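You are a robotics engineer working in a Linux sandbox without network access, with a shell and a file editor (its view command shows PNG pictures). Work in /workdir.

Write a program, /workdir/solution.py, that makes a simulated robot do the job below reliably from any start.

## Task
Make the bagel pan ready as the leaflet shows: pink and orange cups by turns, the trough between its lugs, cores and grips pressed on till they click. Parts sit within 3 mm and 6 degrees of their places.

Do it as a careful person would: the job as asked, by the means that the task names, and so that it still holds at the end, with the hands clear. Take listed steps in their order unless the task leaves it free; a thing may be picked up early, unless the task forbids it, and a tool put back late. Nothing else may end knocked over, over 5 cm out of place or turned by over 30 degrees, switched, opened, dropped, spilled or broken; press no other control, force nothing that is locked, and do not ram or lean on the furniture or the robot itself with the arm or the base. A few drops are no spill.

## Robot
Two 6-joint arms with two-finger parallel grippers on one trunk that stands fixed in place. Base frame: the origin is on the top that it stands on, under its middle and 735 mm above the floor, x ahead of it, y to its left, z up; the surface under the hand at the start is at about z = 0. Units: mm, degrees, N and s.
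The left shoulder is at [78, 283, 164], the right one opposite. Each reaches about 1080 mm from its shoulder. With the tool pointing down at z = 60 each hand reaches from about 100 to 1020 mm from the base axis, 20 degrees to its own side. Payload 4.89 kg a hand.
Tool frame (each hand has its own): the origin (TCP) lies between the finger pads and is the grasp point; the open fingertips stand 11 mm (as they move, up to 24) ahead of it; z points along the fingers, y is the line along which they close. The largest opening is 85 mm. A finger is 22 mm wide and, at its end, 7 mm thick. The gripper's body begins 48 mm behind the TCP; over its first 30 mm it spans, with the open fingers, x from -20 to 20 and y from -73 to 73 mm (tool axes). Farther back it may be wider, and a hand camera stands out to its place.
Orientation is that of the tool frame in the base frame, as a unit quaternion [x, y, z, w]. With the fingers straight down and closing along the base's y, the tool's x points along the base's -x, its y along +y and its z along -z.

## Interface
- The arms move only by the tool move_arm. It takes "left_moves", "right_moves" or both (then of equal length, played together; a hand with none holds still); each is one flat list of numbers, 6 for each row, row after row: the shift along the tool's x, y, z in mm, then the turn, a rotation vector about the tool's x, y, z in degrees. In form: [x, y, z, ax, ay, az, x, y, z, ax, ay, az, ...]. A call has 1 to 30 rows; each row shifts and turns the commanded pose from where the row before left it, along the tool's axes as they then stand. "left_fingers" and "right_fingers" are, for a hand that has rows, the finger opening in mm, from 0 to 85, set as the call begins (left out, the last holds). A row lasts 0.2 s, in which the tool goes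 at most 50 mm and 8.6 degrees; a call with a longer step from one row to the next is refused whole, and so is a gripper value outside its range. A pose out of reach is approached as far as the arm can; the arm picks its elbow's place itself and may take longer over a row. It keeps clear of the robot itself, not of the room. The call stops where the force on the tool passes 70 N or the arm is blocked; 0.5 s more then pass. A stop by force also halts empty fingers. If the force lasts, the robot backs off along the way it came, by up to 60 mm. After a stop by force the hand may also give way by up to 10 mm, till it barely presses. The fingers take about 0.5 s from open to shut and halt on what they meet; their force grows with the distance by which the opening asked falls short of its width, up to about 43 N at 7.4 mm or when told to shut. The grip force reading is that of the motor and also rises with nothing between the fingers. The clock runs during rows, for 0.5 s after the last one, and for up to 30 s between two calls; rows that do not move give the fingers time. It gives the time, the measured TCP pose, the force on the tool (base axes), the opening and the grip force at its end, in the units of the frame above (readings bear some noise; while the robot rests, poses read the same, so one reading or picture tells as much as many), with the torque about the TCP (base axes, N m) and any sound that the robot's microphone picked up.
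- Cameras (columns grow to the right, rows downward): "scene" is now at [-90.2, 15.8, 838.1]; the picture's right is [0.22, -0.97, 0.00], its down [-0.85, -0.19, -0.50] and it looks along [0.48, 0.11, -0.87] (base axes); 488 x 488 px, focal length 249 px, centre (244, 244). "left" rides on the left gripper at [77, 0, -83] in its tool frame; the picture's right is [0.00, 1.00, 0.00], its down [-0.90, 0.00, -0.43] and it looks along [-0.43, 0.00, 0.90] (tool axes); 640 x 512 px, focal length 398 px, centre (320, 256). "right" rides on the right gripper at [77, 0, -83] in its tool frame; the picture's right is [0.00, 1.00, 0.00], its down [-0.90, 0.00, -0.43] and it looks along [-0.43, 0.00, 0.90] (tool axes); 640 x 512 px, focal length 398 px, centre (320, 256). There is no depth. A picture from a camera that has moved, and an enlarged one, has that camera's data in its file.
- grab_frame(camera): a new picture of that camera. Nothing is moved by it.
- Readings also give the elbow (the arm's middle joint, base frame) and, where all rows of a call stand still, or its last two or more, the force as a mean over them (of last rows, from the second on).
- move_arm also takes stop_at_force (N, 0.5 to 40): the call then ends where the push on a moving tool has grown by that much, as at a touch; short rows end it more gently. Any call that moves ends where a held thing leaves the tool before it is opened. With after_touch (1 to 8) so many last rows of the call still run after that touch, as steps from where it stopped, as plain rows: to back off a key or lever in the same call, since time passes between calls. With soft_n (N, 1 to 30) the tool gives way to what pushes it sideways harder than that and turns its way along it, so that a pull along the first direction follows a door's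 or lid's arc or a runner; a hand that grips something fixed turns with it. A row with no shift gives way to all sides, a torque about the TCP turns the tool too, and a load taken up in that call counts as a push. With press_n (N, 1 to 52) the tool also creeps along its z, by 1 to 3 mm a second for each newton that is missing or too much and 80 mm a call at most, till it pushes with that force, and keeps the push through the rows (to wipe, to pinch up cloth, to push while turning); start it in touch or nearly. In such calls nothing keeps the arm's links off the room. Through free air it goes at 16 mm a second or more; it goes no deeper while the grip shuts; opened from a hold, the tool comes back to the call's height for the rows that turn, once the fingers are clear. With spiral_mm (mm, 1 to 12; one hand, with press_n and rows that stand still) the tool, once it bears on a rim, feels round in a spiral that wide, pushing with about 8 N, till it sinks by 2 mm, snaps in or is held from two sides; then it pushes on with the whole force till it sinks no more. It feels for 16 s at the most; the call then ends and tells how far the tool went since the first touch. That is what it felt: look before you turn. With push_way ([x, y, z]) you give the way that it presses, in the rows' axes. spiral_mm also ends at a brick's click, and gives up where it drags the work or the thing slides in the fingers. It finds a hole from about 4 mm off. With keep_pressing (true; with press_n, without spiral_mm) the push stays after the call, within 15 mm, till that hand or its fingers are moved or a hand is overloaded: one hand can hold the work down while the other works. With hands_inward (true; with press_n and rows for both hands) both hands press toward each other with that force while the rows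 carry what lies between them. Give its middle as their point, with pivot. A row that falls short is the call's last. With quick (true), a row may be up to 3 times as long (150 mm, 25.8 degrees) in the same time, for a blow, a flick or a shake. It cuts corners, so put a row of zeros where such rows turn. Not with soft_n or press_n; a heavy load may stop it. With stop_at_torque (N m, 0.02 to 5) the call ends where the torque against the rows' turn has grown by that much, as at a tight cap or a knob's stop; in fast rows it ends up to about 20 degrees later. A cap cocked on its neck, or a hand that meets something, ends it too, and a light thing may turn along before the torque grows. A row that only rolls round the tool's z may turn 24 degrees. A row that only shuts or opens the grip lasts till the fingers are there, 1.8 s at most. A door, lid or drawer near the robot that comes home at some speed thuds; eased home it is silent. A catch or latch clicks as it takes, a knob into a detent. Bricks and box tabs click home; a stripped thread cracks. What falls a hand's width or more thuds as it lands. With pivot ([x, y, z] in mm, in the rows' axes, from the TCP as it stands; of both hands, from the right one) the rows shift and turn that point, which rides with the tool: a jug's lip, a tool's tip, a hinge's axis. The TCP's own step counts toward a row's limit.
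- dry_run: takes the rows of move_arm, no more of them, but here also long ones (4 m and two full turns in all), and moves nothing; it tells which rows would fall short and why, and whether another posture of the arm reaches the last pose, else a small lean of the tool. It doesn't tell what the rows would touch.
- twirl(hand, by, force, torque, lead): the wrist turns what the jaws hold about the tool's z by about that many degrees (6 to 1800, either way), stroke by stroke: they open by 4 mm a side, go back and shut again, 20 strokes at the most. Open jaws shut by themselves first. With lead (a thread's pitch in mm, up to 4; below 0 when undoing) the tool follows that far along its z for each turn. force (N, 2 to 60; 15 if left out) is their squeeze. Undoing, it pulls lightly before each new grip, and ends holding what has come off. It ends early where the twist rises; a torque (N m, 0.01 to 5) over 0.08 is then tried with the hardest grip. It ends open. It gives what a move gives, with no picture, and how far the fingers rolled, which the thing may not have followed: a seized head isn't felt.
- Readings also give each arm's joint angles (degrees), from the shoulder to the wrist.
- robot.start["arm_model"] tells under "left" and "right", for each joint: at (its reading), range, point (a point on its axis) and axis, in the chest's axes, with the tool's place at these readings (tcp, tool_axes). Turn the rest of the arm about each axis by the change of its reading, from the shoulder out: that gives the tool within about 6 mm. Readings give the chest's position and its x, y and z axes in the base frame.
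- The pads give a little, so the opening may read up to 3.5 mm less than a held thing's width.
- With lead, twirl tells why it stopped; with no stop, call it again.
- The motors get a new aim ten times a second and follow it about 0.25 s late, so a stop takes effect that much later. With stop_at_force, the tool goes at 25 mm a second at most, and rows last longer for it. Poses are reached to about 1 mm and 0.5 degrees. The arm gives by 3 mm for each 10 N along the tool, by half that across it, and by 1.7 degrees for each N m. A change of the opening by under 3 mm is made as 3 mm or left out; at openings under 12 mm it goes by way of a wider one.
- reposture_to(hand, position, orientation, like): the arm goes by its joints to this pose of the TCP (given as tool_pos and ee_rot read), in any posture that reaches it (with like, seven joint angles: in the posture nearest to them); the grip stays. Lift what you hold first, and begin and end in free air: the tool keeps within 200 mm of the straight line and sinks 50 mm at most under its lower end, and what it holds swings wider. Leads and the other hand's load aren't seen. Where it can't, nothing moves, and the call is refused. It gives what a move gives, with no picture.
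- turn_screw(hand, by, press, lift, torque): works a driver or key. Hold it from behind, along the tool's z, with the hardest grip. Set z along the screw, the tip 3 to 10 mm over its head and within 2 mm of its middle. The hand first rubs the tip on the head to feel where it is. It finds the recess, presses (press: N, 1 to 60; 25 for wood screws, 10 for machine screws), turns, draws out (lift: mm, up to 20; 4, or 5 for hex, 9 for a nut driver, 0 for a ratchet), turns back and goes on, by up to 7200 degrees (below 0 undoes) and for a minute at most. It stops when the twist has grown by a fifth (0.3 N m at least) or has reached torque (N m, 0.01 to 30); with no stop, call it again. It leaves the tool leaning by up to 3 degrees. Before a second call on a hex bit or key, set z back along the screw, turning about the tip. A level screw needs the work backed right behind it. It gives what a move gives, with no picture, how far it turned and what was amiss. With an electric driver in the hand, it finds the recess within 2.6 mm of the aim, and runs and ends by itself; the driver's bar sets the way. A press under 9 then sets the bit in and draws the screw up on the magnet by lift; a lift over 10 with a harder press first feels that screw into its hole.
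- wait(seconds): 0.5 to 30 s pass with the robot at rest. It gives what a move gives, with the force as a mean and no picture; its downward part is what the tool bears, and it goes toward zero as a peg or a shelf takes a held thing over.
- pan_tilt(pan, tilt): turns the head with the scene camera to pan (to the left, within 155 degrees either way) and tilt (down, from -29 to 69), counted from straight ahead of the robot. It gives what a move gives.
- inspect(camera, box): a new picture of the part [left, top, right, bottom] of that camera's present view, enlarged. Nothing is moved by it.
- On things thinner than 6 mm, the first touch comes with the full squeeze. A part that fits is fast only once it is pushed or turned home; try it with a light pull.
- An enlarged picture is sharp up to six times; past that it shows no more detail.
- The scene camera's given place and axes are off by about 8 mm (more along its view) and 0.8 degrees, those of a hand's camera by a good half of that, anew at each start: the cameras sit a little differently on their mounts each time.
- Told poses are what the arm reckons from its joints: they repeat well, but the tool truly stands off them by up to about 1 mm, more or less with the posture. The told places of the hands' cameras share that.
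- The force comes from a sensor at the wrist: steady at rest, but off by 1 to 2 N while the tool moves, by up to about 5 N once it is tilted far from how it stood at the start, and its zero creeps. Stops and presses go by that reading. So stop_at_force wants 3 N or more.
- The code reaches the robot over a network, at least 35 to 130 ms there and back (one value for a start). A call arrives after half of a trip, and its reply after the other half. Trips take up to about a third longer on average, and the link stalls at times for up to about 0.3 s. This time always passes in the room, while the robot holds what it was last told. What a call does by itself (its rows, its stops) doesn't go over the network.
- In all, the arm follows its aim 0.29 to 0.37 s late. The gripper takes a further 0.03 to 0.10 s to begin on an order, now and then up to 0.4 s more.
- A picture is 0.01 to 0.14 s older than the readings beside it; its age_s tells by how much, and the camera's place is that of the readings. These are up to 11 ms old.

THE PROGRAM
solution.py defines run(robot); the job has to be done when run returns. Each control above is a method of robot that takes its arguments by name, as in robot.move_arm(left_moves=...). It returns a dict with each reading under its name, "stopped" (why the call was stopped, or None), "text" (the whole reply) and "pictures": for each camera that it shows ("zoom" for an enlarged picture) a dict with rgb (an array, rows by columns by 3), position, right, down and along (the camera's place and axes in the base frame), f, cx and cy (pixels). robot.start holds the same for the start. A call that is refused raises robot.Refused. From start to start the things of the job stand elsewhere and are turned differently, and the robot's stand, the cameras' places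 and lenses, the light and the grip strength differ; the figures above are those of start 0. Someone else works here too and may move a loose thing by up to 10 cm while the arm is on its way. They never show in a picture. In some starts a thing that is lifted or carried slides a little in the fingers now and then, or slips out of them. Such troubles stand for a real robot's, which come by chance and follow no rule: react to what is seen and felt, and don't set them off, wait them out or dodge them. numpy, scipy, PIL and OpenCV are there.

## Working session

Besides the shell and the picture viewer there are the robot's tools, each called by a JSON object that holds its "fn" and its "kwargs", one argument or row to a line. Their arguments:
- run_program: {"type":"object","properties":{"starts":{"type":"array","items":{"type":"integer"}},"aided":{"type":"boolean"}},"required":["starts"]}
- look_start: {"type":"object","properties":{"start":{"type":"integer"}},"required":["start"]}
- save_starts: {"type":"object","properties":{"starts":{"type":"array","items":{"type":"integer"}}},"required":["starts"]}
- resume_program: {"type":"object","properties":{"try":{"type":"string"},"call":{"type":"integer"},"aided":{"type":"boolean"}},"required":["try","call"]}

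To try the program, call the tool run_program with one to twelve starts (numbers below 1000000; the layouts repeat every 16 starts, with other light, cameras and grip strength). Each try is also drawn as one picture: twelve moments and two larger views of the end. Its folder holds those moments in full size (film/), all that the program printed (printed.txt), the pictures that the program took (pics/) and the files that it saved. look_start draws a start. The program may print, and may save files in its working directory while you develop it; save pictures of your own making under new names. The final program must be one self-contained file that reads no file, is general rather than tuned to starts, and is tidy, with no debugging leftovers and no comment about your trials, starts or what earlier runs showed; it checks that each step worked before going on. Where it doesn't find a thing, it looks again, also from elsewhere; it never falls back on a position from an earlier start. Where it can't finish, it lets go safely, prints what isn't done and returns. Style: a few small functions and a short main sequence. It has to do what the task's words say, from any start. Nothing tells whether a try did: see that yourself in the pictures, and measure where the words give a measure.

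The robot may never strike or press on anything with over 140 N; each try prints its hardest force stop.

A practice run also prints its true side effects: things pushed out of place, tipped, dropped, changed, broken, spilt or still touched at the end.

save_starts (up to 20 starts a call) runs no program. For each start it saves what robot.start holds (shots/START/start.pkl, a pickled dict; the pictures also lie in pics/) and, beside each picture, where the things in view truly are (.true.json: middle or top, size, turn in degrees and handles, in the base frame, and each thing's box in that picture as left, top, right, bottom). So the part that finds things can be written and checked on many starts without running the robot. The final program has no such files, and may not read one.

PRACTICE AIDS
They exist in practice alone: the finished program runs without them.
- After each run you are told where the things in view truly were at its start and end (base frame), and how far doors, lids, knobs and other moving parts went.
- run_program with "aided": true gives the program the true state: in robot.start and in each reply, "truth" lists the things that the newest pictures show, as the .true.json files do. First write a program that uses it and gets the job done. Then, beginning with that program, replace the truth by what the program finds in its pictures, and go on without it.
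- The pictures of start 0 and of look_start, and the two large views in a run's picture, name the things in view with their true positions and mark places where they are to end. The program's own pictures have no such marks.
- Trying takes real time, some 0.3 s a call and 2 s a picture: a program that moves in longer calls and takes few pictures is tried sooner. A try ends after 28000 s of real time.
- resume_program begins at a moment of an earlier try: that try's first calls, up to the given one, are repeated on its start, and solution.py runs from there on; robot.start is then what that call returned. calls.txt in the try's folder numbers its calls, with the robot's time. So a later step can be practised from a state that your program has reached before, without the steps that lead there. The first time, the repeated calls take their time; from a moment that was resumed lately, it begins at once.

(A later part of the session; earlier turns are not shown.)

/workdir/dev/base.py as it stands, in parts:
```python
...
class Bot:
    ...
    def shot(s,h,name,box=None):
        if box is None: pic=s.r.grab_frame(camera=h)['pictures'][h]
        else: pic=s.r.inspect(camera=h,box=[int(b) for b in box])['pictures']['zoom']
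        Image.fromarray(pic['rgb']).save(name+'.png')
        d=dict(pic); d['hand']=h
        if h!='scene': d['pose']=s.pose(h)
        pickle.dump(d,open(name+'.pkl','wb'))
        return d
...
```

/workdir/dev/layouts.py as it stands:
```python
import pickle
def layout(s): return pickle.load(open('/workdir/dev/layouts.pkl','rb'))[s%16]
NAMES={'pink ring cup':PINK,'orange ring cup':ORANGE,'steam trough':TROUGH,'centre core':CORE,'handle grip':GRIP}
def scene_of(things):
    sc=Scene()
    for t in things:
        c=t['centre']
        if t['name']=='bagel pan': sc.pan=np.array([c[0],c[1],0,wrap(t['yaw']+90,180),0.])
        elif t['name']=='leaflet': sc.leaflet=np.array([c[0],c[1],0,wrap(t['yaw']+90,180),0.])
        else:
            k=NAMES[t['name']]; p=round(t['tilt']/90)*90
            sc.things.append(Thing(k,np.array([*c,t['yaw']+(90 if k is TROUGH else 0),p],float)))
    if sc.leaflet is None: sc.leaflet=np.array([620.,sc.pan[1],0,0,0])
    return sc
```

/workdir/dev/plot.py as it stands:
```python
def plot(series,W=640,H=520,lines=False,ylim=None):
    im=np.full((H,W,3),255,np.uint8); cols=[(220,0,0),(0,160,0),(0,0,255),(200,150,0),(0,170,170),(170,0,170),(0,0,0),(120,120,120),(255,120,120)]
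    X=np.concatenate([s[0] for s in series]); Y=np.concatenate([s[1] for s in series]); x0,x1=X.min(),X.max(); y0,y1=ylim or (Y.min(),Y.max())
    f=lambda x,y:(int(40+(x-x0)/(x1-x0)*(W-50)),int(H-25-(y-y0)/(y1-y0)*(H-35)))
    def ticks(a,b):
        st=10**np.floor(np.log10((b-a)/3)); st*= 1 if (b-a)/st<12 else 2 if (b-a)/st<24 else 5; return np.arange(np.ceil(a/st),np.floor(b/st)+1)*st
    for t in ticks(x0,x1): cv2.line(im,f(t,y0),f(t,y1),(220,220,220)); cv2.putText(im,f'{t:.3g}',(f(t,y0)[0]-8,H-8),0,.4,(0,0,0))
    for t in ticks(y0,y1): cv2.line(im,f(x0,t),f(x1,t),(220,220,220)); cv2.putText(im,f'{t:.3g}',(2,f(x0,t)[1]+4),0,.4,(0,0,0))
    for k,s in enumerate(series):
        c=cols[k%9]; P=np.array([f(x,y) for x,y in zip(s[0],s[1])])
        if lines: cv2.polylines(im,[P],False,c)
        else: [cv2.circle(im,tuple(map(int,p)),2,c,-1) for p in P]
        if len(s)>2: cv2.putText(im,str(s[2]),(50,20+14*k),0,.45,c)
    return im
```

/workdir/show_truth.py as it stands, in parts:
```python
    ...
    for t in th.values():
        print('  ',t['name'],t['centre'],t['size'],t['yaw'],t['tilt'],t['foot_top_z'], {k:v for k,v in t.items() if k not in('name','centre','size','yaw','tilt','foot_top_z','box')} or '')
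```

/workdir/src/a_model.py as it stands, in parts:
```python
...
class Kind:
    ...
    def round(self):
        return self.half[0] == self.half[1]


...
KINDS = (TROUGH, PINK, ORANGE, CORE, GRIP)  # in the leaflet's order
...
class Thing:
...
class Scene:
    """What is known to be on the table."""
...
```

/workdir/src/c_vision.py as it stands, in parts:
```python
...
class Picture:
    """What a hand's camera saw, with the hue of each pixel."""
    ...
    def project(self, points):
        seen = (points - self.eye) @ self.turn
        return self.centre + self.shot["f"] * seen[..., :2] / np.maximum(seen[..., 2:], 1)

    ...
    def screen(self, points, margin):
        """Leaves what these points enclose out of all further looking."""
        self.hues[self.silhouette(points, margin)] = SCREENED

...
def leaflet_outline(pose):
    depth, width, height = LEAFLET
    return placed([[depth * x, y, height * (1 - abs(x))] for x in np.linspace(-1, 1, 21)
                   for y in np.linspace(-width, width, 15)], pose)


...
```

```bash
cd /workdir; grep -v " dry " runs/015_start0/log.txt | sed -n '/THINGS/,$p' | cut -c1-260 | head -150
```

```text
THINGS [('pink cup', array([384.01, 471.82,  12.  ,   1.18,   0.  ])), ('pink cup', array([426.02, 326.65,  12.  ,  14.92,   0.  ])), ('orange cup', array([302.23, 466.15,  12.  ,   1.03,   0.  ])), ('orange cup', array([559.34, 445.24,  12.  ,  -0.03,   0.  ]
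46 t63.1 left n9 {'left_fingers': 85.0} [369.9, 369.6, 300.3] F [0.4, -0.4, -0.4] w 85.3 0.0
48 t66.9 right n15 {'right_fingers': 39.0} [405.6, -176.0, 86.4] F [0.0, -0.3, 0.7] w 39.5 0.1
MOVE trough right [ 405.94 -175.73   12.     10.04    0.  ] [ 405.94 -175.73   33.63  100.04    0.  ] -> [327.65 119.84  16.     0.62   0.  ] [327.65 119.84  37.63  90.62   0.  ] (0, 0, 4.0, 0) 12
49 look right [ 405.84 -175.81   87.26  100.07   -0.05]
50 t68.5 right n2 {} [406.6, -175.8, 86.4] F [0.2, -0.5, 0.8] w 39.5 0.1
51 t71.6 right n12 {'stop_at_force': 7} [406.6, -175.5, 33.4] F [0.3, -0.1, 0.6] w 39.5 0.1
52 t73.1 right n3 {'right_fingers': 0.0} [406.7, -175.5, 33.6] F [0.6, 0.1, 0.8] w 28.1 42.4
53 t74.8 right n5 {} [406.3, -175.9, 87.1] F [-0.2, -0.2, -0.1] w 28.1 43.6
55 t77.4 right n9 {} [326.4, 120.1, 86.0] F [0.5, -0.5, 0.3] w 28.1 43.2
56 look right [326.4  120.1   86.    90.81   0.24]
held trough [-1.64  0.37  3.57 -0.27  1.31] 0.65 (array([328.05, 119.84,   0.  ,   0.67,   0.  ]), np.float64(0.32934131736526945), np.float64(0.9304260275512609)) [327.65 119.84   0.     0.62   0.  ]
57 t79.5 right n5 {} [328.2, 117.9, 55.2] F [0.0, -0.3, 0.0] w 28.1 42.6
58 t81.3 right n7 {'stop_at_force': 4} [328.0, 117.5, 43.3] F [-0.1, -0.5, 0.3] w 28.1 43.2 stopped in row 6 (right hand): the force on the tool changed by as much as was asked; the commanded pose now lies on the row's line, as far along as t
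insert trough (0, 0) [ 0.28 -0.53  2.17  0.01  0.04]
59 t82.8 right n3 {'right_fingers': 36.1} [328.0, 117.5, 43.3] F [-0.2, -0.7, 0.5] w 36.9 0.1
60 t84.3 right n4 {} [328.4, 117.5, 91.5] F [-0.3, -0.6, -0.1] w 36.9 0.1
61 t86.1 right n3 {'right_fingers': 85.0} [328.4, 117.5, 91.3] F [-0.3, -0.4, -0.2] w 84.8 0.1
62 look right [328.12 117.5   91.24  90.33   1.3 ]
seated trough [-1.5  -1.55  0.    0.21  0.  ] 0.27
64 t90.5 right n15 {'right_fingers': 85.0} [370.3, -370.3, 298.6] F [0.1, 0.3, 0.2] w 84.8 0.0
66 t92.7 left n7 {'left_fingers': 74.0} [425.6, 326.8, 84.0] F [-0.3, -0.1, 0.2] w 74.4 0.0
MOVE pink cup left [426.02 326.65  12.    14.92   0.  ] [426.02 326.65  30.11   0.     0.  ] -> [388.25 121.5   16.    15.     0.  ] [388.25 121.5   34.11   0.08   0.  ] (60, 0, 4.0, 0) 0
67 look left [425.9  326.7   84.08  -0.03   0.07]
68 t94.2 left n2 {} [424.9, 324.5, 84.0] F [-0.4, -0.4, 0.0] w 74.4 0.1
69 t97.3 left n12 {'stop_at_force': 7} [424.7, 324.4, 30.4] F [0.1, -0.8, 0.7] w 74.4 0.0
70 t98.8 left n3 {'left_fingers': 54.0} [424.8, 324.6, 31.6] F [-0.9, -0.9, 3.8] w 55.6 3.8
71 t100.5 left n5 {} [425.0, 324.9, 84.4] F [0.0, -0.2, 0.4] w 55.6 3.4
73 t102.7 left n7 {} [387.7, 121.0, 84.3] F [-0.1, 0.0, -0.2] w 55.6 3.2
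74 look left [388.09 121.35  84.17   0.02  -0.  ]
held pink cup [-0.99 -0.42  1.01  0.   -4.95] 0.5 (array([327.41, 120.55,   0.  ,   0.63,   0.  ]), np.float64(0.11491442542787286), np.float64(0.8380761231660366)) [327.78 120.27   0.     0.65   0.  ]
75 t104.6 left n4 {} [386.0, 120.8, 61.8] F [-0.2, -0.3, 0.1] w 55.6 3.1
76 t107.5 left n12 {'stop_at_force': 4} [387.1, 120.7, 36.2] F [0.9, 0.0, -0.2] w 55.1 3.2 stopped in row 12 (left hand): the force on the tool changed by as much as was asked; the commanded pose now lies on the row's line, as far along as t
insert pink cup (0, 0) [ 0.64  0.03  0.99 -0.16 -0.24]
77 t109.0 left n3 {'left_fingers': 70.1} [387.1, 120.7, 36.3] F [0.7, 0.1, 0.0] w 69.9 0.1
78 t110.6 left n4 {} [387.2, 120.7, 86.4] F [0.0, 0.1, -0.3] w 69.9 0.1
79 t112.1 left n3 {'left_fingers': 85.0} [387.2, 120.7, 86.3] F [-0.1, -0.1, -0.5] w 84.8 0.0
80 look left [387.13 120.7   85.57  -0.11  -5.16]
seated pink cup [ 0.05 -0.16  0.    0.67  0.  ] 0.85
82 t115.5 left n10 {'left_fingers': 74.0} [383.8, 471.5, 84.5] F [0.2, -0.6, 0.2] w 74.1 0.1
MOVE pink cup left [384.01 471.82  12.     1.18   0.  ] [384.01 471.82  30.11  -0.     0.  ] -> [268.59  31.64  16.     0.     0.  ] [268.59  31.64  34.11  -1.18   0.  ] (-60, -88, 4.0, 0) 3
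83 look left [383.95 471.72  84.23  -0.03  -0.03]
84 t117.0 left n2 {} [383.9, 471.0, 84.5] F [0.6, -0.4, 0.2] w 74.1 0.0
85 t120.1 left n12 {'stop_at_force': 7} [384.2, 471.2, 30.6] F [0.5, -0.8, 0.5] w 74.1 0.0
86 t121.7 left n3 {'left_fingers': 54.0} [383.5, 471.0, 31.7] F [-0.3, -0.7, 3.7] w 55.6 4.2
87 t123.4 left n5 {} [383.6, 470.9, 84.8] F [0.1, -0.3, -0.1] w 55.1 3.6
89 t126.9 left n13 {} [269.3, 30.9, 83.1] F [0.5, 0.5, 0.4] w 55.1 3.1
90 look left [268.81  31.42  83.81  -1.14  -0.03]
held pink cup [-0.57 -0.64 -0.13  0.03 -3.67] 0.43 (array([327.31, 120.02,   0.  ,   0.55,   0.  ]), np.float64(0.37857142857142856), np.float64(0.8813810872715934)) [327.6  120.31   0.     0.64   0.  ]
91 t128.8 left n4 {} [267.9, 31.0, 59.8] F [-0.1, -0.7, 0.2] w 55.1 3.2
92 t131.4 left n11 {'stop_at_force': 4} [268.5, 30.9, 35.4] F [0.2, -0.7, 0.1] w 55.1 2.3 stopped in row 10 (left hand): the force on the tool changed by as much as was asked; the commanded pose now lies on the row's line, as far along as t
insert pink cup (0, 0) [ 0.78  0.01  1.27  0.17 -0.08]
93 t132.9 left n3 {'left_fingers': 70.1} [268.5, 30.9, 35.4] F [0.2, -0.7, 0.4] w 70.7 0.1
94 t134.5 left n4 {} [268.2, 30.9, 84.1] F [0.1, -0.3, 0.2] w 70.7 0.0
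95 t136.0 left n3 {'left_fingers': 85.0} [268.2, 30.9, 84.1] F [0.1, -0.3, 0.3] w 85.3 0.0
96 look left [268.41  30.9   84.12  -1.03  -3.78]
seated pink cup [ 0.94 -0.5   0.    0.69  0.  ] 0.79
98 t139.2 left n9 {'left_fingers': 74.0} [210.0, 331.9, 82.9] F [-0.3, -1.3, 0.1] w 74.4 0.1
MOVE pink cup left [205.39 333.13  12.    -1.88   0.  ] [209.8  331.96  28.89 -15.    30.  ] -> [266.3  207.34  16.   -15.     0.  ] [270.32 205.19  32.89 -28.12  30.  ] (-60, 88, 4.0, 0) 39
99 look left [209.86 331.94  82.9  -14.96  29.97]
100 t140.7 left n2 {} [210.1, 332.1, 82.9] F [-0.1, -1.4, 0.1] w 74.4 0.1
101 t143.8 left n12 {'stop_at_force': 7} [210.8, 331.9, 28.2] F [-0.5, -1.0, 0.5] w 74.4 0.1
102 t145.4 left n3 {'left_fingers': 54.0} [211.0, 331.9, 28.7] F [0.0, -1.4, 3.7] w 55.6 3.0
103 t146.8 left n5 {} [210.5, 331.7, 81.5] F [-0.9, -1.0, -0.4] w 54.9 2.8 stopped in row 5 (left hand): the held thing left the tool; the commanded pose is now the measured one
TROUBLE stopped in row 5 (left hand): the held thing left the tool; the commanded pose is now the measured one
104 t148.3 left n3 {'left_fingers': 69.9} [210.6, 331.7, 81.5] F [-0.6, -1.1, -0.5] w 70.5 0.0
105 t149.6 left n3 {} [210.2, 331.6, 110.3] F [-0.2, -1.2, -0.1] w 70.5 0.0
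106 t151.6 left n3 {'left_fingers': 85.0} [210.2, 331.6, 110.2] F [-0.2, -1.1, -0.1] w 85.3 0.0
107 look left [210.41 331.67 110.09 -15.    29.61]
109 t153.3 left n2 {'left_fingers': 74.0} [209.3, 332.5, 83.2] F [-0.7, -0.7, -0.1] w 74.4 0.0
MOVE pink cup left [205.25 333.38  12.    -0.8    0.  ] [209.65 332.2   28.89 -15.    30.  ] -> [266.3  207.34  16.   -15.     0.  ] [270.28 205.11  32.89 -29.2   30.  ] (-60, 88, 4.0, 0) 39
110 look left [209.54 332.29  82.99 -14.95  30.08]
111 t154.9 left n2 {} [209.3, 332.5, 83.3] F [-0.7, -0.7, -0.1] w 74.4 0.0
112 t158.0 left n12 {'stop_at_force': 7} [210.0, 332.6, 28.5] F [0.0, -0.8, 1.1] w 74.4 0.0
113 t159.8 left n3 {'left_fingers': 54.0} [210.3, 332.3, 28.4] F [0.0, -0.1, 2.4] w 54.9 3.1 stopped in row 3 (left hand): the held thing left the tool; the commanded pose is now the measured one
114 t161.5 left n5 {} [210.0, 331.9, 82.3] F [-0.2, -0.9, -0.3] w 54.9 3.1
116 t163.3 left n5 {} [270.5, 204.8, 82.4] F [-0.6, -0.4, -0.3] w 54.9 2.5
117 look left [270.34 205.02  82.75 -29.23  30.06]
held pink cup [ 2.74 -0.79 13.47  0.03  0.02] 0.4 (array([327.75, 119.69,   0.  ,   0.61,   0.  ]), np.float64(0.2), np.float64(0.9552571706893722)) [327.08 119.88   0.     0.51   0.  ]
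119 t165.3 left n4 {} [274.5, 204.9, 96.2] F [0.0, -0.9, -0.1] w 54.9 1.8
120 look left [274.02 204.67  96.23 -14.14  30.05]
held pink cup [ 0.46 -0.15  0.29  0.    0.62] 0.42 (array([327.96, 119.55,   0.  ,   0.61,   0.  ]), np.float64(0.19741100323624594), np.float64(0.9511793773542974)) [327.75 119.69   0.     0.61   0.  ]
121 t167.1 left n4 {} [274.1, 204.5, 72.4] F [-0.3, -1.1, 0.3] w 54.9 2.7
122 t169.9 left n11 {'stop_at_force': 4} [274.1, 204.7, 48.3] F [-0.1, -0.8, 0.4] w 54.9 3.2 stopped in row 10 (left hand): the force on the tool changed by as much as was asked; the commanded pose now lies on the row's line, as far along as t
insert pink cup (0, 0) [-0.32  0.54  1.77 -0.12 -0.1 ]
123 t171.4 left n3 {'left_fingers': 69.9} [274.1, 204.7, 49.1] F [0.0, -0.9, 0.2] w 70.5 0.1
124 t172.9 left n4 {} [273.8, 204.0, 96.7] F [-0.5, -0.3, -0.1] w 70.5 0.0
125 t174.4 left n3 {'left_fingers': 85.0} [273.8, 204.0, 96.7] F [-0.5, -0.3, -0.1] w 85.3 0.0
126 look left [274.01 204.49  96.58 -14.21  30.65]
seated pink cup [0.1  0.06 0.   2.09 0.  ] 0.9
128 t178.1 left n11 {'left_fingers': 74.0} [558.9, 446.3, 85.4] F [0.1, -0.3, 0.4] w 74.4 0.0
MOVE orange cup left [559.34 445.24  12.    -0.03   0.  ] [559.34 445.24  30.11   0.     0.  ] -> [388.52  32.4   16.    30.     0.  ] [388.52  32.4   34.11  30.03   0.  ] (60, -88, 4.0, 0) 6
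129 look left [559.21 445.56  84.5    0.03  -0.07]
130 t179.6 left n2 {} [558.7, 444.7, 85.5] F [0.0, 0.0, 0.1] w 74.4 0.0
131 t182.7 left n12 {'stop_at_force': 7} [558.6, 445.0, 31.2] F [0.3, 0.2, 0.9] w 74.4 0.2
132 t184.3 left n3 {'left_fingers': 54.0} [558.6, 445.2, 31.8] F [0.0, -0.2, 2.9] w 55.6 2.9
133 t186.0 left n5 {} [558.6, 445.0, 85.7] F [0.4, -0.1, 0.2] w 55.6 2.5
135 t189.4 left n13 {} [388.5, 31.9, 83.4] F [0.4, 0.2, 0.0] w 55.6 2.4
136 look left [388.52  32.25  83.9   30.06   0.02]
held orange cup [-0.11 -0.39 -0.09 -0.   -3.13] 0.49 (array([327.06, 120.26,   0.  ,   0.57,   0.  ]), np.float64(0.1676300578034682), np.float64(0.7165808276793079)) [327.56 119.74   0.     0.63   0.  ]
137 t191.2 left n4 {} [388.4, 32.4, 59.4] F [0.8, -0.3, 0.5] w 55.6 2.7
138 t193.9 left n11 {'stop_at_force': 4} [388.8, 32.6, 35.8] F [0.0, -0.6, 0.2] w 55.1 2.4 stopped in row 11 (left hand): the force on the tool changed by as much as was asked; the commanded pose now lies on the row's line, as far along as t
insert orange cup (0, 0) [ 0.79  0.19  1.45  0.1  -0.14]
139 t195.4 left n3 {'left_fingers': 70.1} [388.8, 32.6, 35.8] F [0.0, -0.3, 0.3] w 69.9 0.0
140 t197.0 left n4 {} [388.3, 32.6, 84.0] F [0.1, -0.2, 0.2] w 69.9 0.0
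141 t198.5 left n3 {'left_fingers': 85.0} [388.3, 32.6, 84.0] F [0.1, -0.1, 0.1] w 84.8 0.1
142 look left [388.65  32.6   84.25  30.16  -3.34]
seated orange cup [ 1.16  0.05  0.   -0.04  0.  ] 0.87
144 t202.5 left n13 {'left_fingers': 74.0} [304.8, 465.9, 83.8] F [0.3, -0.3, 0.4] w 74.1 0.0
MOVE orange cup left [302.86 465.74  12.     2.96   0.  ] [304.39 466.15  29.98  15.    10.  ] -> [386.11 208.68  16.    15.     0.  ] [387.52 209.4   33.98  27.04  10.  ] (60, 88, 4.0, 0) 16
145 look left [304.51 466.08  83.92  14.97   9.96]
146 t204.0 left n2 {} [304.9, 465.9, 83.9] F [0.3, -0.2, 0.6] w 74.1 0.0
147 t207.1 left n12 {'stop_at_force': 7} [304.0, 466.5, 30.3] F [-0.3, -0.6, 1.2] w 74.1 0.1
148 t208.7 left n3 {'left_fingers': 54.0} [304.0, 466.4, 30.8] F [-0.5, -0.5, 2.9] w 54.9 2.8
149 t210.4 left n5 {} [304.1, 466.7, 84.7] F [-0.1, -0.1, -0.1] w 54.9 2.8
151 t212.8 left n8 {} [387.6, 209.5, 84.2] F [0.0, 0.2, 0.6] w 54.9 2.4
152 look left [387.54 209.43  84.04  27.04  10.  ]
held orange cup [ 1.48 -0.45 10.35  0.01 14.22] 0.82 (array([327.46, 119.96,   0.  ,   0.54,   0.  ]), np.float64(0.1712846347607053), np.float64(0.8441845078896473)) [327.   120.07   0.     0.58   0.  ]
154 t214.8 left n4 {} [390.1, 208.9, 94.6] F [-0.6, -0.3, -0.2] w 54.9 2.4
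155 look left [389.77 208.8   94.48  12.05  24.22]
held orange cup [ 0.12 -0.03 -0.04  0.01  0.18] 0.81 (array([327.59, 120.04,   0.  ,   0.54,   0.  ]), np.float64(0.2135593220338983), np.float64(0.7665697945612773)) [327.46 119.96   0.     0.54   0.  ]
156 t216.6 left n4 {} [390.0, 209.0, 70.4] F [-0.8, 0.0, 1.0] w 54.9 2.7
157 t218.8 left n12 {'stop_at_force': 4} [389.4, 208.8, 55.3] F [0.0, -0.6, 0.1] w 54.9 2.9 stopped in row 8 (left hand): the force on the tool changed by as much as was asked; the commanded pose now lies on the row's line, as far along as th
insert orange cup (0, 0) [-0.48 -0.04 10.91  0.13 -0.01]
158 t220.5 left n5 {} [389.7, 209.0, 94.4] F [-0.4, -0.3, 0.2] w 54.9 2.4
160 t221.7 left n2 {} [390.4, 209.1, 94.2] F [-0.9, -0.3, 0.2] w 54.9 2.0
161 look left [390.04 208.92  94.33  12.06  24.34]
held orange cup [ 1.69 -0.16 -2.43  0.01  3.5 ] 0.84 (array([327.47, 120.09,   0.  ,   0.6 ,   0.  ]), np.float64(0.21694915254237288), np.float64(0.7696336871838779)) [327.59 120.04   0.     0.54   0.  ]
162 t223.6 left n4 {} [391.0, 209.2, 67.9] F [-0.2, -0.5, 0.4] w 54.9 2.8
163 t225.6 left n11 {'stop_at_force': 4} [391.2, 209.3, 52.7] F [0.0, 0.0, 1.0] w 54.9 2.5 stopped in row 7 (left hand): the force on the tool changed by as much as was asked; the commanded pose now lies on the row's line, as far along as th
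insert orange cup (0, 0) [-0.16  0.15 10.74 -0.26 -0.04]
164 t227.3 left n5 {} [391.1, 209.1, 92.7] F [-0.3, -0.2, -0.3] w 54.9 2.7
166 t228.5 left n2 {} [392.3, 208.7, 92.4] F [0.2, -0.1, -0.4] w 54.9 2.7
167 look left [391.65 209.01  92.09  11.99  27.84]
held orange cup [ 0.63 -0.09 -1.2  -0.    1.04] 0.88 (array([327.78, 119.85,   0.  ,   0.43,   0.  ]), np.float64(0.20344827586206896), np.float64(0.7014335917943932)) [327.47 120.09   0.     0.6    0.  ]
168 t230.4 left n4 {} [393.8, 209.2, 66.8] F [-0.1, -0.2, 0.5] w 54.9 3.1
169 t232.6 left n12 {'stop_at_force': 4} [394.1, 209.2, 51.3] F [-0.1, -0.5, 0.1] w 54.9 2.1 stopped in row 8 (left hand): the force on the tool changed by as much as was asked; the commanded pose now lies on the row's line, as far along as th
insert orange cup (1.4, 0) [ 0.16  0.13 10.54  0.37  0.09]
170 t234.3 left n5 {} [393.5, 209.2, 90.9] F [-0.1, -0.8, -0.5] w 54.9 2.8
172 t235.5 left n2 {} [392.3, 208.8, 90.5] F [0.0, -0.9, -0.5] w 54.9 2.6
173 look left [392.49 208.79  90.68  11.95  28.94]
held orange cup [ 0.38 -0.08 -1.46 -0.01  0.77] 0.91 (array([327.49, 119.83,   0.  ,   0.42,   0.  ]), np.float64(0.2179930795847751), np.float64(0.7058462501963915)) [327.78 119.85   0.     0.43   0.  ]
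174 t237.3 left n4 {} [391.1, 208.4, 65.3] F [-0.2, -0.4, 1.7] w 54.9 2.5
175 t239.9 left n12 {'stop_at_force': 4} [392.2, 208.3, 43.4] F [-0.9, -0.4, 1.4] w 54.9 3.0 stopped in row 9 (left hand): the held thing left the tool; the commanded pose is now the measured one
insert orange cup (-1.4, 0) [ 0.89 -0.16  4.1  -0.18 -0.17]
176 t241.5 left n3 {'left_fingers': 69.9} [392.2, 208.3, 43.4] F [-1.0, -0.3, 0.9] w 70.5 0.0
177 t243.0 left n4 {} [391.9, 208.2, 88.9] F [-0.1, -0.6, 0.3] w 70.5 0.0
178 t244.5 left n3 {'left_fingers': 85.0} [392.0, 208.2, 89.4] F [-0.3, -0.1, 0.3] w 85.3 0.0
179 look left [392.11 208.27  89.18  11.83  29.49]
seated orange cup [-1.97 -0.5   0.   -2.76  0.  ] 0.0
```

View /workdir/runs/015_start0/film.png

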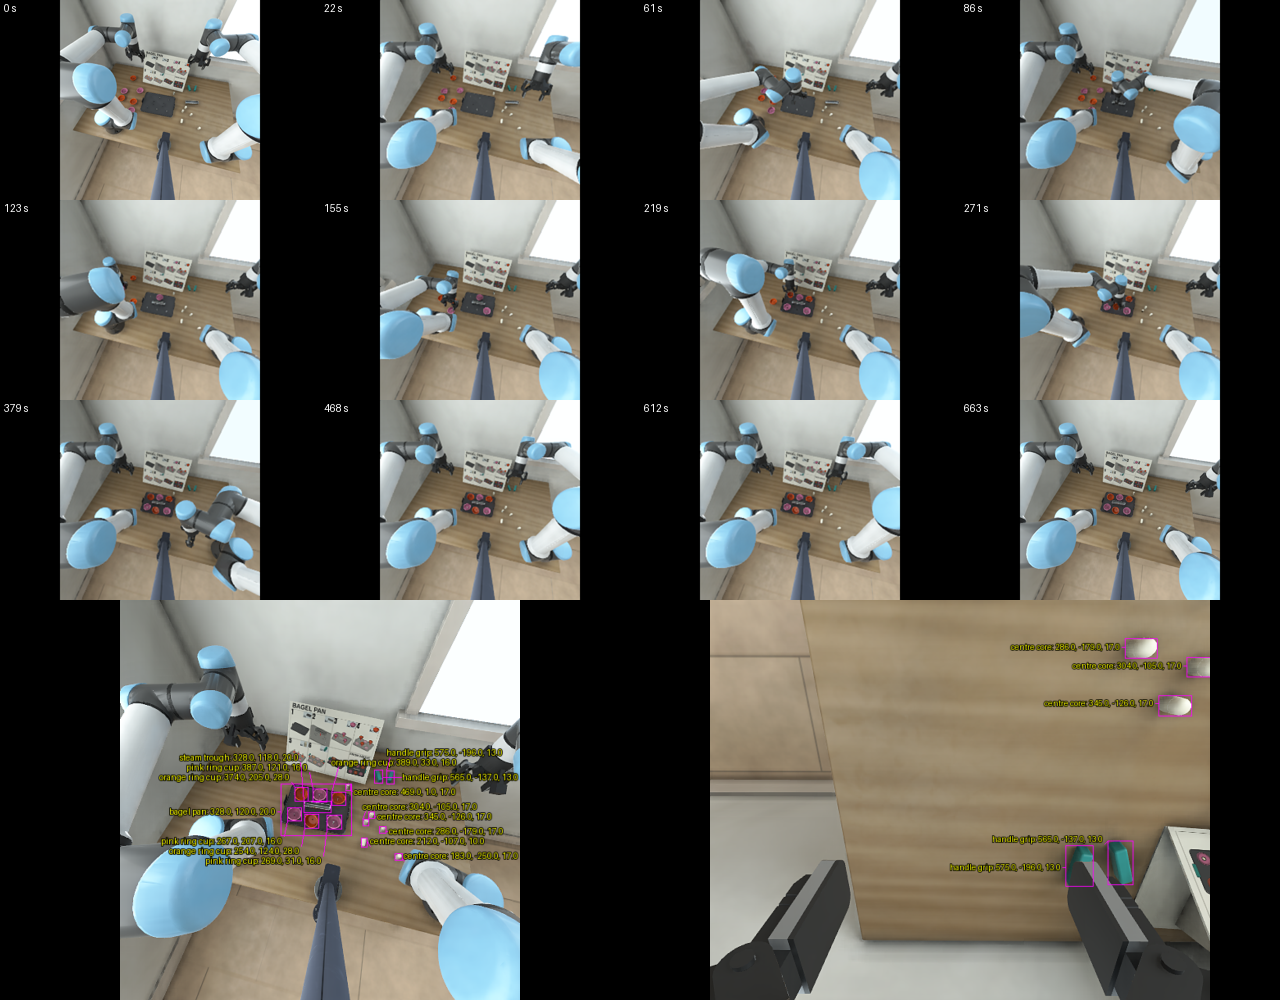

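```bash
cd /workdir && cat > dev/lib.py <<'EOF'
import pickle, glob, sys, time
from PIL import Image
for f in ('src/a_model.py','src/b_plan.py','src/c_vision.py','dev/layouts.py','dev/plot.py'): exec(compile(open('/workdir/'+f).read(),f,'exec'))
np.set_printoptions(suppress=True, precision=2, linewidth=200)
KN={k.name:k for k in KINDS}
def load(f,mount=None):
    d=pickle.load(open(f,'rb')); sh=dict(d['shot'],rgb=np.array(Image.open(f[:-3]+'png').convert('RGB')))
    p=Picture(sh,d['measured'][0],d['mount'] if mount is None else mount,d['screens']); p.d=d; p.file=f
    if d['leaflet'] is not None: p.screen(leaflet_outline(d['leaflet']),12)
    p.scene=Scene(d['pan'],d['leaflet'],[Thing(KN[n],q,s) for n,q,s in d['things']]); return p
def show(p,a=.35):
    col=np.array([[150,110,60],[255,255,200],[110,110,130],[255,100,220],[255,60,0],[0,200,200],[0,0,0]],np.uint8)
    return (p.shot['rgb']*(1-a)+col[p.hues]*a).astype(np.uint8)
def draw(im,p,P,c=(0,255,0)): cv2.polylines(im,[cv2.convexHull(np.round(16*p.project(P)).astype(np.int32))],True,c,1,cv2.LINE_AA,4)
def sheet(ims,n,out='/workdir/pics/a.png'):
    ims=list(ims)
    while len(ims)%n: ims.append(ims[0]*0)
    Image.fromarray(np.vstack([np.hstack(ims[i:i+n]) for i in range(0,len(ims),n)])).save(out)
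def near_truth(p):
    return min(p.d['truth'],key=lambda t:np.linalg.norm(np.array(t['centre'])-p.d['measured'][0]))
EOF
python - <<'EOF'
exec(open('/workdir/dev/lib.py').read())
ims=[]
for n in (56,62,74,90,117,136,152,155,179):
    p=load(f'runs/015_start0/p{n:03d}.pkl'); t=near_truth(p); print(n,p.d['poses'][p.d['hand']],t['name'],t['centre'],t['tilt'],t['yaw'],t['foot_top_z'],t['size'])
    im=show(p,.2); cv2.putText(im,str(n),(5,20),0,.7,(255,255,0)); ims.append(im)
sheet(ims,3)
EOF
```

```text
56 [326.4  120.1   86.    90.81   0.24] steam trough [326.0, 121.0, 64.0] 0 -89.0 [52.0, 77.0] [120.0, 28.0, 24.0]
62 [328.12 117.5   91.24  90.33   1.3 ] steam trough [328.0, 118.0, 20.0] 3 -90.0 [4.0, 35.0] [120.0, 28.0, 24.0]
74 [388.09 121.35  84.17   0.02  -0.  ] pink ring cup [387.0, 121.0, 65.0] 0 -93.0 [53.0, 77.0] [63.0, 61.0, 24.0]
90 [268.81  31.42  83.81  -1.14  -0.03] pink ring cup [269.0, 31.0, 63.0] 0 -91.0 [51.0, 76.0] [63.0, 61.0, 24.0]
117 [270.34 205.02  82.75 -29.23  30.06] pink ring cup [265.0, 208.0, 66.0] 0 -107.0 [54.0, 78.0] [63.0, 61.0, 24.0]
136 [388.52  32.25  83.9   30.06   0.02] orange ring cup [388.0, 32.0, 64.0] 0 -62.0 [51.0, 76.0] [63.0, 61.0, 24.0]
152 [387.54 209.43  84.04  27.04  10.  ] orange ring cup [386.0, 209.0, 65.0] 0 104.0 [53.0, 78.0] [63.0, 61.0, 24.0]
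155 [389.77 208.8   94.48  12.05  24.22] orange ring cup [383.0, 208.0, 77.0] 14 90.0 [56.0, 98.0] [63.0, 61.0, 24.0]
179 [392.11 208.27  89.18  11.83  29.49] orange ring cup [374.0, 205.0, 28.0] 47 94.0 [-9.0, 66.0] [63.0, 61.0, 24.0]
```

View /workdir/pics/a.png

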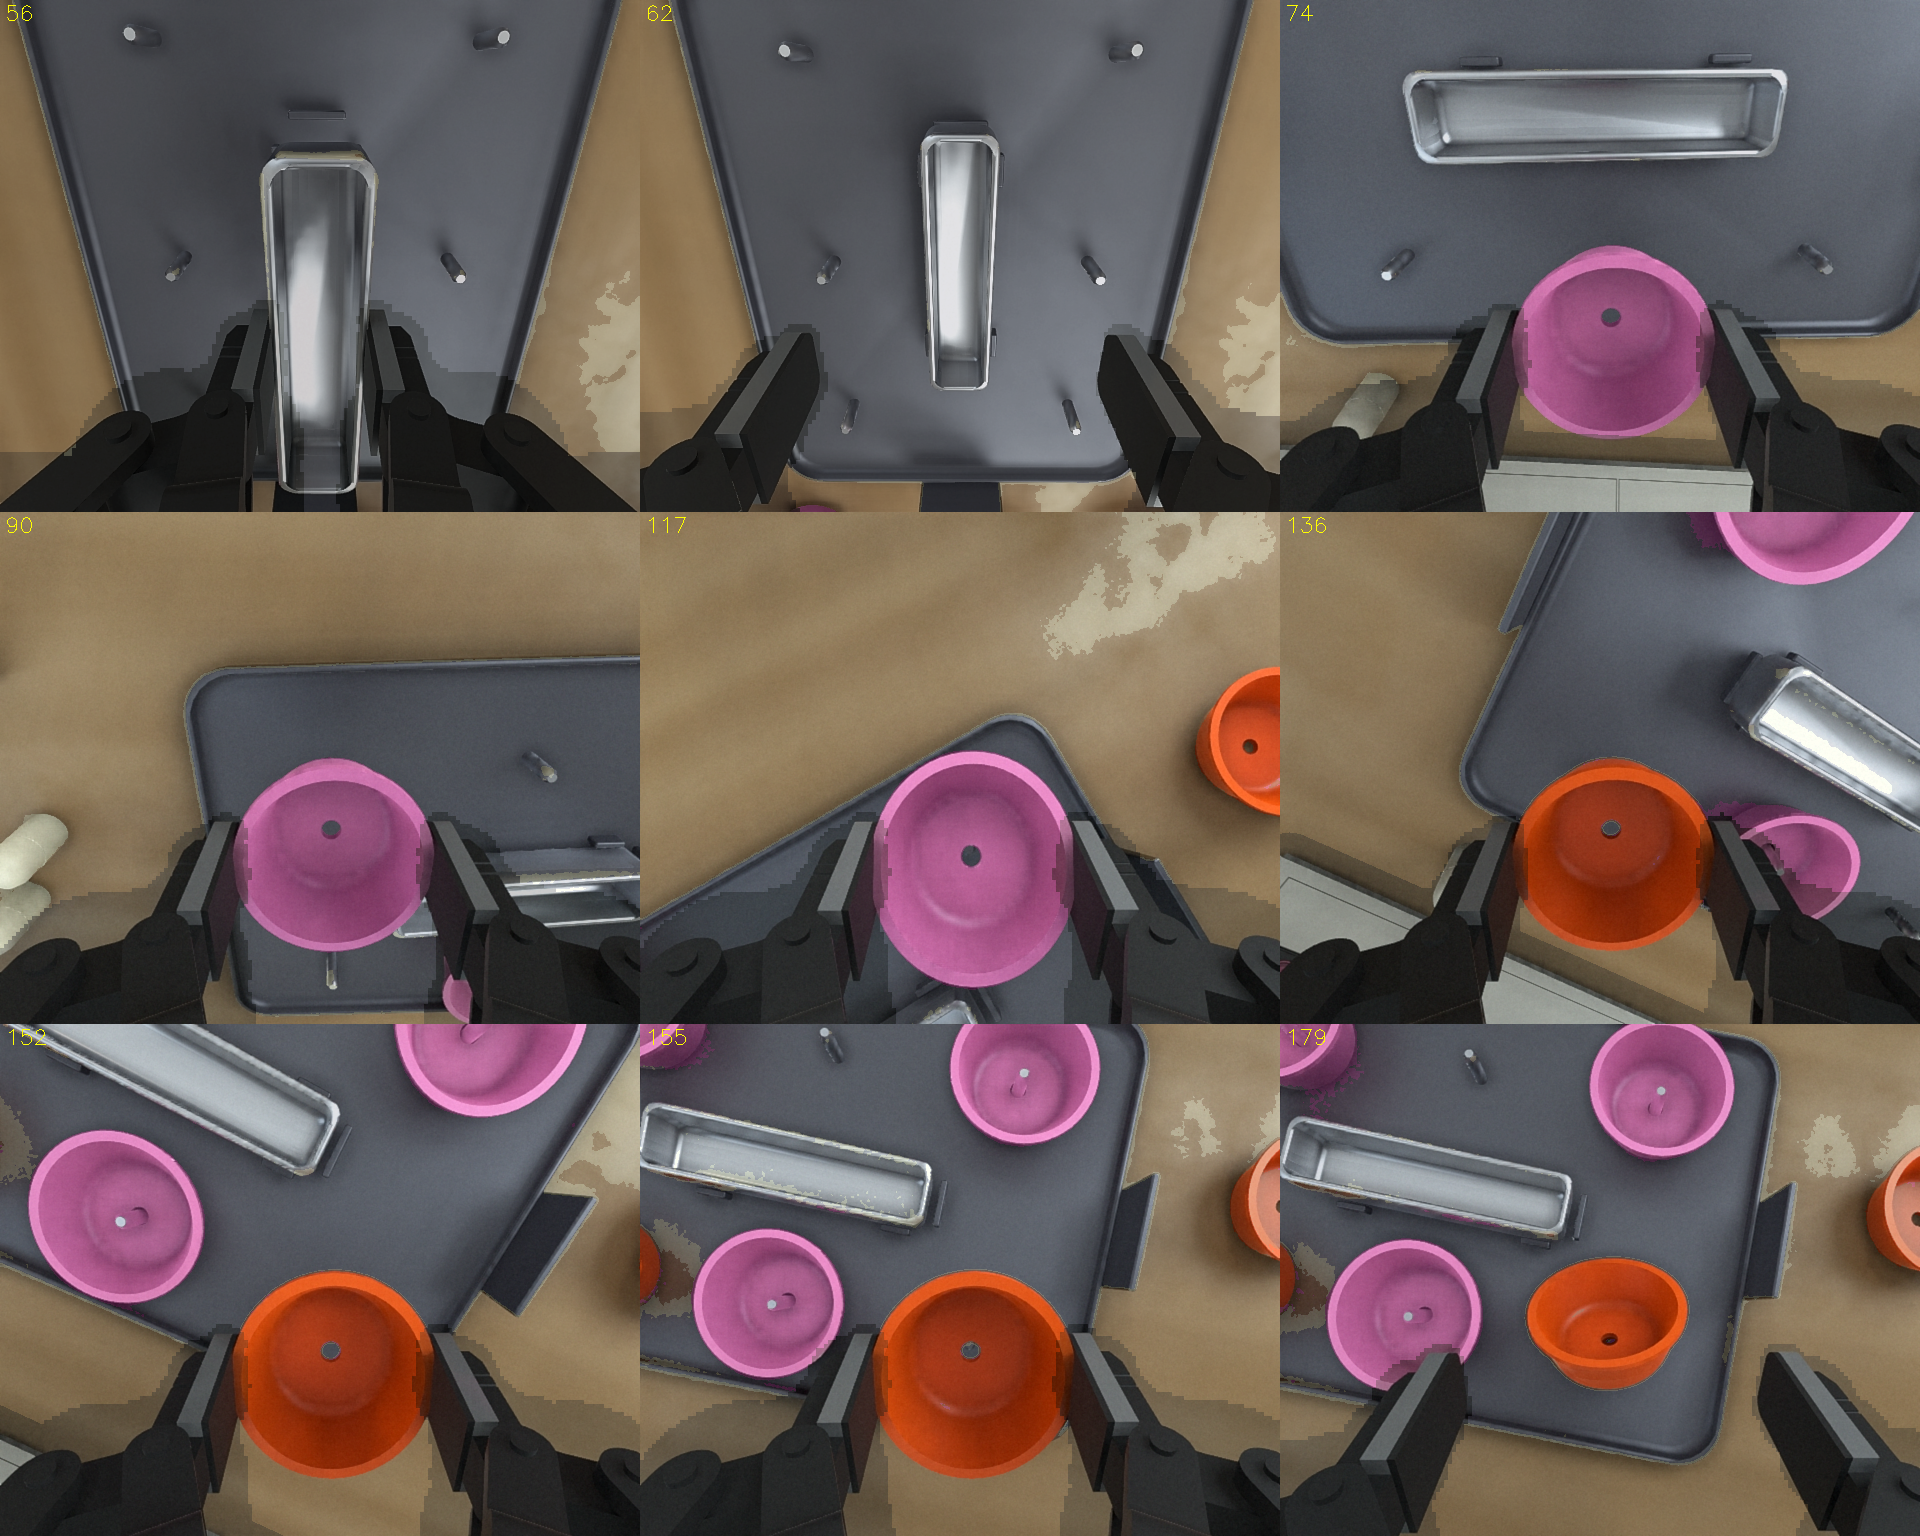

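```bash
cd /workdir && grep -v " dry " runs/015_start1/log.txt | sed -n '/THINGS/,$p' | grep -B4 -A3 "left the tool" | cut -c1-200 | head -70; grep -n -i "cup" runs/00[5-9]*/log.txt runs/010*/log.txt | cut -c1-200 | awk 'NR%4==1' | head -50
```

```text
MOVE pink cup left [443.94 180.51  12.     2.16   0.  ] [443.94 180.51  30.11   0.     0.  ] -> [386.51 -26.32  16.     0.     0.  ] [386.51 -26.32  34.11  -2.16   0.  ] (60, 0, 4.0, 0) 0
74 look left [443.72 180.09  83.93  -0.07  -0.07]
75 t106.3 left n2 {} [443.2, 179.3, 83.6] F [0.4, 0.2, 0.6] w 74.4 0.1
76 t109.4 left n12 {'stop_at_force': 7} [443.2, 179.3, 30.3] F [0.1, -0.3, 0.3] w 74.4 0.1
77 t111.1 left n3 {'left_fingers': 54.0} [443.2, 179.2, 30.3] F [0.0, 0.1, 0.3] w 57.6 1.4 stopped in row 3 (left hand): the held thing left the tool; the commanded pose is now the measured one
78 t112.5 left n5 {} [443.6, 179.0, 84.0] F [0.6, 0.5, -0.1] w 54.4 0.0 stopped in row 5 (left hand): the held thing left the tool; the commanded pose is now the measured one
TROUBLE stopped in row 5 (left hand): the held thing left the tool; the commanded pose is now the measured one
79 t114.0 left n3 {'left_fingers': 69.4} [443.6, 179.1, 84.1] F [0.8, 0.3, -0.1] w 69.2 0.1
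80 t115.4 left n3 {} [443.5, 179.1, 109.8] F [0.1, 0.1, 0.2] w 69.2 0.1
81 t116.9 left n3 {'left_fingers': 85.0} [443.5, 179.1, 109.8] F [0.2, 0.1, 0.1] w 85.2 0.0
--
MOVE pink cup left [409.4  286.68  12.    -3.25   0.  ] [409.4  286.68  30.11  -0.     0.  ] -> [ 273.76 -123.16   16.      0.      0.  ] [ 273.76 -123.16   34.11    3.25    0.  ] (-60, -88, 4.0, 0) 3
101 look left [409.43 286.71  83.96  -0.1   -0.  ]
102 t143.0 left n2 {} [409.4, 286.6, 83.6] F [0.5, 0.1, 0.0] w 74.4 0.0
103 t146.2 left n12 {'stop_at_force': 7} [409.9, 286.7, 29.9] F [-0.1, 0.0, 0.4] w 74.4 0.0
104 t147.9 left n3 {'left_fingers': 54.0} [410.0, 286.5, 30.1] F [0.2, 0.4, 0.4] w 57.6 1.8 stopped in row 3 (left hand): the held thing left the tool; the commanded pose is now the measured one
105 t149.2 left n5 {} [410.1, 286.6, 83.6] F [0.2, 0.0, -0.2] w 54.0 0.0 stopped in row 5 (left hand): the held thing left the tool; the commanded pose is now the measured one
TROUBLE stopped in row 5 (left hand): the held thing left the tool; the commanded pose is now the measured one
106 t150.8 left n3 {'left_fingers': 69.0} [410.1, 286.6, 83.7] F [0.3, -0.2, -0.3] w 68.8 0.1
107 t152.1 left n3 {} [409.8, 286.6, 110.2] F [0.0, 0.2, 0.2] w 68.8 0.0
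108 t153.6 left n3 {'left_fingers': 85.0} [409.8, 286.6, 110.2] F [0.2, 0.1, 0.1] w 84.8 0.0
--
MOVE pink cup left [220.12 184.    12.    13.1    0.  ] [221.7  184.    29.98   0.    10.  ] -> [259.1   52.44  16.     0.     0.  ] [260.64  52.08  33.98 -13.1   10.  ] (-60, 88, 4.0, 0) 11
128 look left [221.7  183.73  84.19  -0.07   9.96]
129 t181.5 left n2 {} [222.8, 184.1, 84.9] F [0.5, -0.2, 0.2] w 74.4 0.1
130 t184.7 left n12 {'stop_at_force': 7} [222.5, 184.8, 30.3] F [0.5, 0.4, 0.0] w 74.4 0.2
131 t186.5 left n3 {'left_fingers': 54.0} [222.6, 184.9, 30.1] F [0.1, 0.2, 0.7] w 57.6 7.1 stopped in row 3 (left hand): the held thing left the tool; the commanded pose is now the measured one
132 t187.9 left n5 {} [222.3, 185.1, 83.2] F [0.5, 0.4, 0.6] w 54.4 0.1 stopped in row 5 (left hand): the held thing left the tool; the commanded pose is now the measured one
TROUBLE stopped in row 5 (left hand): the held thing left the tool; the commanded pose is now the measured one
133 t189.4 left n3 {'left_fingers': 69.4} [222.3, 185.1, 83.3] F [0.4, 0.6, 0.6] w 69.2 0.0
134 t190.7 left n3 {} [221.9, 184.9, 110.3] F [0.1, -0.1, 0.1] w 69.2 0.1
135 t192.3 left n3 {'left_fingers': 85.0} [221.9, 184.9, 110.3] F [0.2, -0.1, 0.3] w 85.2 0.0
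--
MOVE pink cup left [220.14 184.83  12.    -1.25   0.  ] [221.72 184.83  29.98  -0.    10.  ] -> [259.49  52.34  16.   -15.     0.  ] [261.03  51.97  33.98 -13.75  10.  ] (-60, 88, 4.0, 0) 11
139 look left [221.66 184.79  84.01  -0.07   9.96]
140 t195.6 left n2 {} [221.5, 184.7, 84.3] F [0.4, 0.2, 0.4] w 74.4 0.1
141 t198.7 left n12 {'stop_at_force': 7} [222.4, 184.8, 30.4] F [0.0, -0.1, 0.2] w 74.4 0.1
142 t200.9 left n3 {'left_fingers': 54.0} [222.5, 184.9, 30.5] F [-1.3, 0.6, 7.3] w 54.8 16.6 stopped in row 3 (left hand): the held thing left the tool; the commanded pose is now the measured one
143 t201.8 left n5 {} [222.4, 184.8, 50.8] F [0.1, 0.0, 0.4] w 54.0 0.0 stopped in row 2 (left hand): the held thing left the tool; the commanded pose is now the measured one
TROUBLE stopped in row 2 (left hand): the held thing left the tool; the commanded pose is now the measured one
144 t203.4 left n3 {'left_fingers': 69.0} [222.3, 184.8, 50.8] F [0.3, -0.1, 0.3] w 69.2 0.1
145 t204.9 left n4 {} [222.1, 185.0, 110.2] F [0.9, -0.6, 0.1] w 69.2 0.0
146 t206.4 left n3 {'left_fingers': 85.0} [222.2, 185.0, 110.2] F [1.0, -0.6, 0.1] w 85.2 0.1
--
MOVE pink cup left [220.08 184.7   12.    -3.57   0.  ] [221.66 184.7   29.98  -0.    10.  ] -> [259.84  52.5   16.   -15.     0.  ] [261.39  52.19  33.98 -11.43  10.  ] (-60, 88, 4.0, 0) 12
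150 look left [221.61 184.7   83.95   0.07  10.  ]
151 t209.7 left n2 {} [221.4, 184.8, 83.9] F [0.4, 0.5, 0.5] w 74.0 0.2
152 t212.8 left n12 {'stop_at_force': 7} [221.6, 184.9, 30.5] F [-0.2, 0.5, -0.3] w 74.0 0.0
153 t214.5 left n3 {'left_fingers': 54.0} [221.5, 185.0, 30.4] F [0.5, -0.1, 0.5] w 56.8 7.8 stopped in row 3 (left hand): the held thing left the tool; the commanded pose is now the measured one
154 t215.9 left n5 {} [221.5, 184.8, 84.6] F [0.2, 0.5, 0.3] w 54.4 0.0 stopped in row 5 (left hand): the held thing left the tool; the commanded pose is now the measured one
TROUBLE stopped in row 5 (left hand): the held thing left the tool; the commanded pose is now the measured one
155 t217.4 left n3 {'left_fingers': 69.4} [221.5, 184.8, 84.6] F [0.2, 0.2, 0.3] w 69.2 0.0
156 t218.8 left n3 {} [221.1, 185.1, 110.2] F [0.6, 0.3, -0.4] w 69.2 0.1
157 t220.5 left n3 {'left_fingers': 85.0} [221.1, 185.1, 110.2] F [0.5, 0.3, -0.1] w 85.2 0.1
--
MOVE pink cup left [218.77 185.26  12.    -0.44   0.  ] [220.35 185.26  29.98   0.    10.  ] -> [259.62  52.4   16.   -15.     0.  ] [261.15  52.    33.98 -14.56  10.  ] (-60, 88, 4.0, 0) 11
161 look left [220.37 185.12  84.13   0.07  10.  ]
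162 t223.7 left n2 {} [220.3, 184.8, 84.5] F [0.7, 0.2, 0.4] w 74.4 0.0
163 t226.9 left n12 {'stop_at_force': 7} [221.4, 185.1, 30.5] F [0.2, -0.5, 0.2] w 74.4 0.1
164 t228.6 left n3 {'left_fingers': 54.0} [221.6, 185.1, 29.8] F [-0.1, 0.1, 0.0] w 56.8 7.5 stopped in row 3 (left hand): the held thing left the tool; the commanded pose is now the measured one
165 t230.3 left n5 {} [221.5, 185.1, 84.1] F [-0.1, -0.2, 0.3] w 54.4 3.1
167 t232.1 left n5 {} [261.0, 51.4, 83.2] F [0.4, 0.1, 0.2] w 54.4 3.2
168 look left [261.11  51.82  83.74 -14.66  10.09]
--
MOVE orange cup left [551.38 299.6   12.    -7.05   0.  ] [551.38 299.6   30.11  -0.     0.  ] -> [ 393.7  -113.66   16.    -30.      0.  ] [ 393.7  -113.66   34.11  -22.95    0.  ] (60, -88, 4.0, 0) 
204 look left [549.7  300.7   83.2    0.34   0.  ]
205 t276.5 left n2 {} [549.6, 299.7, 84.3] F [0.2, -0.6, 0.3] w 74.0 0.0
206 t279.6 left n12 {'stop_at_force': 7} [550.0, 300.0, 30.2] F [0.4, 0.2, 0.2] w 74.0 0.1
207 t281.5 left n3 {'left_fingers': 54.0} [550.0, 299.9, 30.3] F [0.2, 0.5, 0.7] w 56.8 9.6 stopped in row 3 (left hand): the held thing left the tool; the commanded pose is now the measured one
208 t283.1 left n5 {} [549.8, 299.6, 84.5] F [0.9, 0.1, -0.4] w 53.2 0.1 stopped in row 5 (left hand): the held thing left the tool; the commanded pose is now the measured one
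runs/008_start0/log.txt:31:   cup touch [388.4, 121.3, 34.7] [0.378, 0.926, 0.0, -0.001] F [0.0, -0.2, 0.8] T [0.04, -0.01, 0.03] w 54.9 3.0 t 55.5 ["stopped in row 16 (right hand): the force on the t
runs/009_start0/log.txt:47:PROBE cup (1, 0) [ 0.6 -0.1 -0.8] [0.2, 0.0, 0.8] 55.1 stopped in row 12 (right hand): the forc
runs/009_start0/log.txt:55:PROBE cup (2, 0) [ 1.4  0.  -3.5] [0.4, -0.3, 0.4] 54.9 stopped in row 12 (right hand): the forc
runs/010_start0/log.txt:39:PROBE cup (0, 2, 4) [-0.3  2.7 22. ] [0.3, -0.1, 1.3] 48.4
runs/010_start0/log.txt:51:PROBE cup (2, 2, 4) [ 2.3  1.8 16.7] [1.0, 0.1, 1.2] 61.9
```

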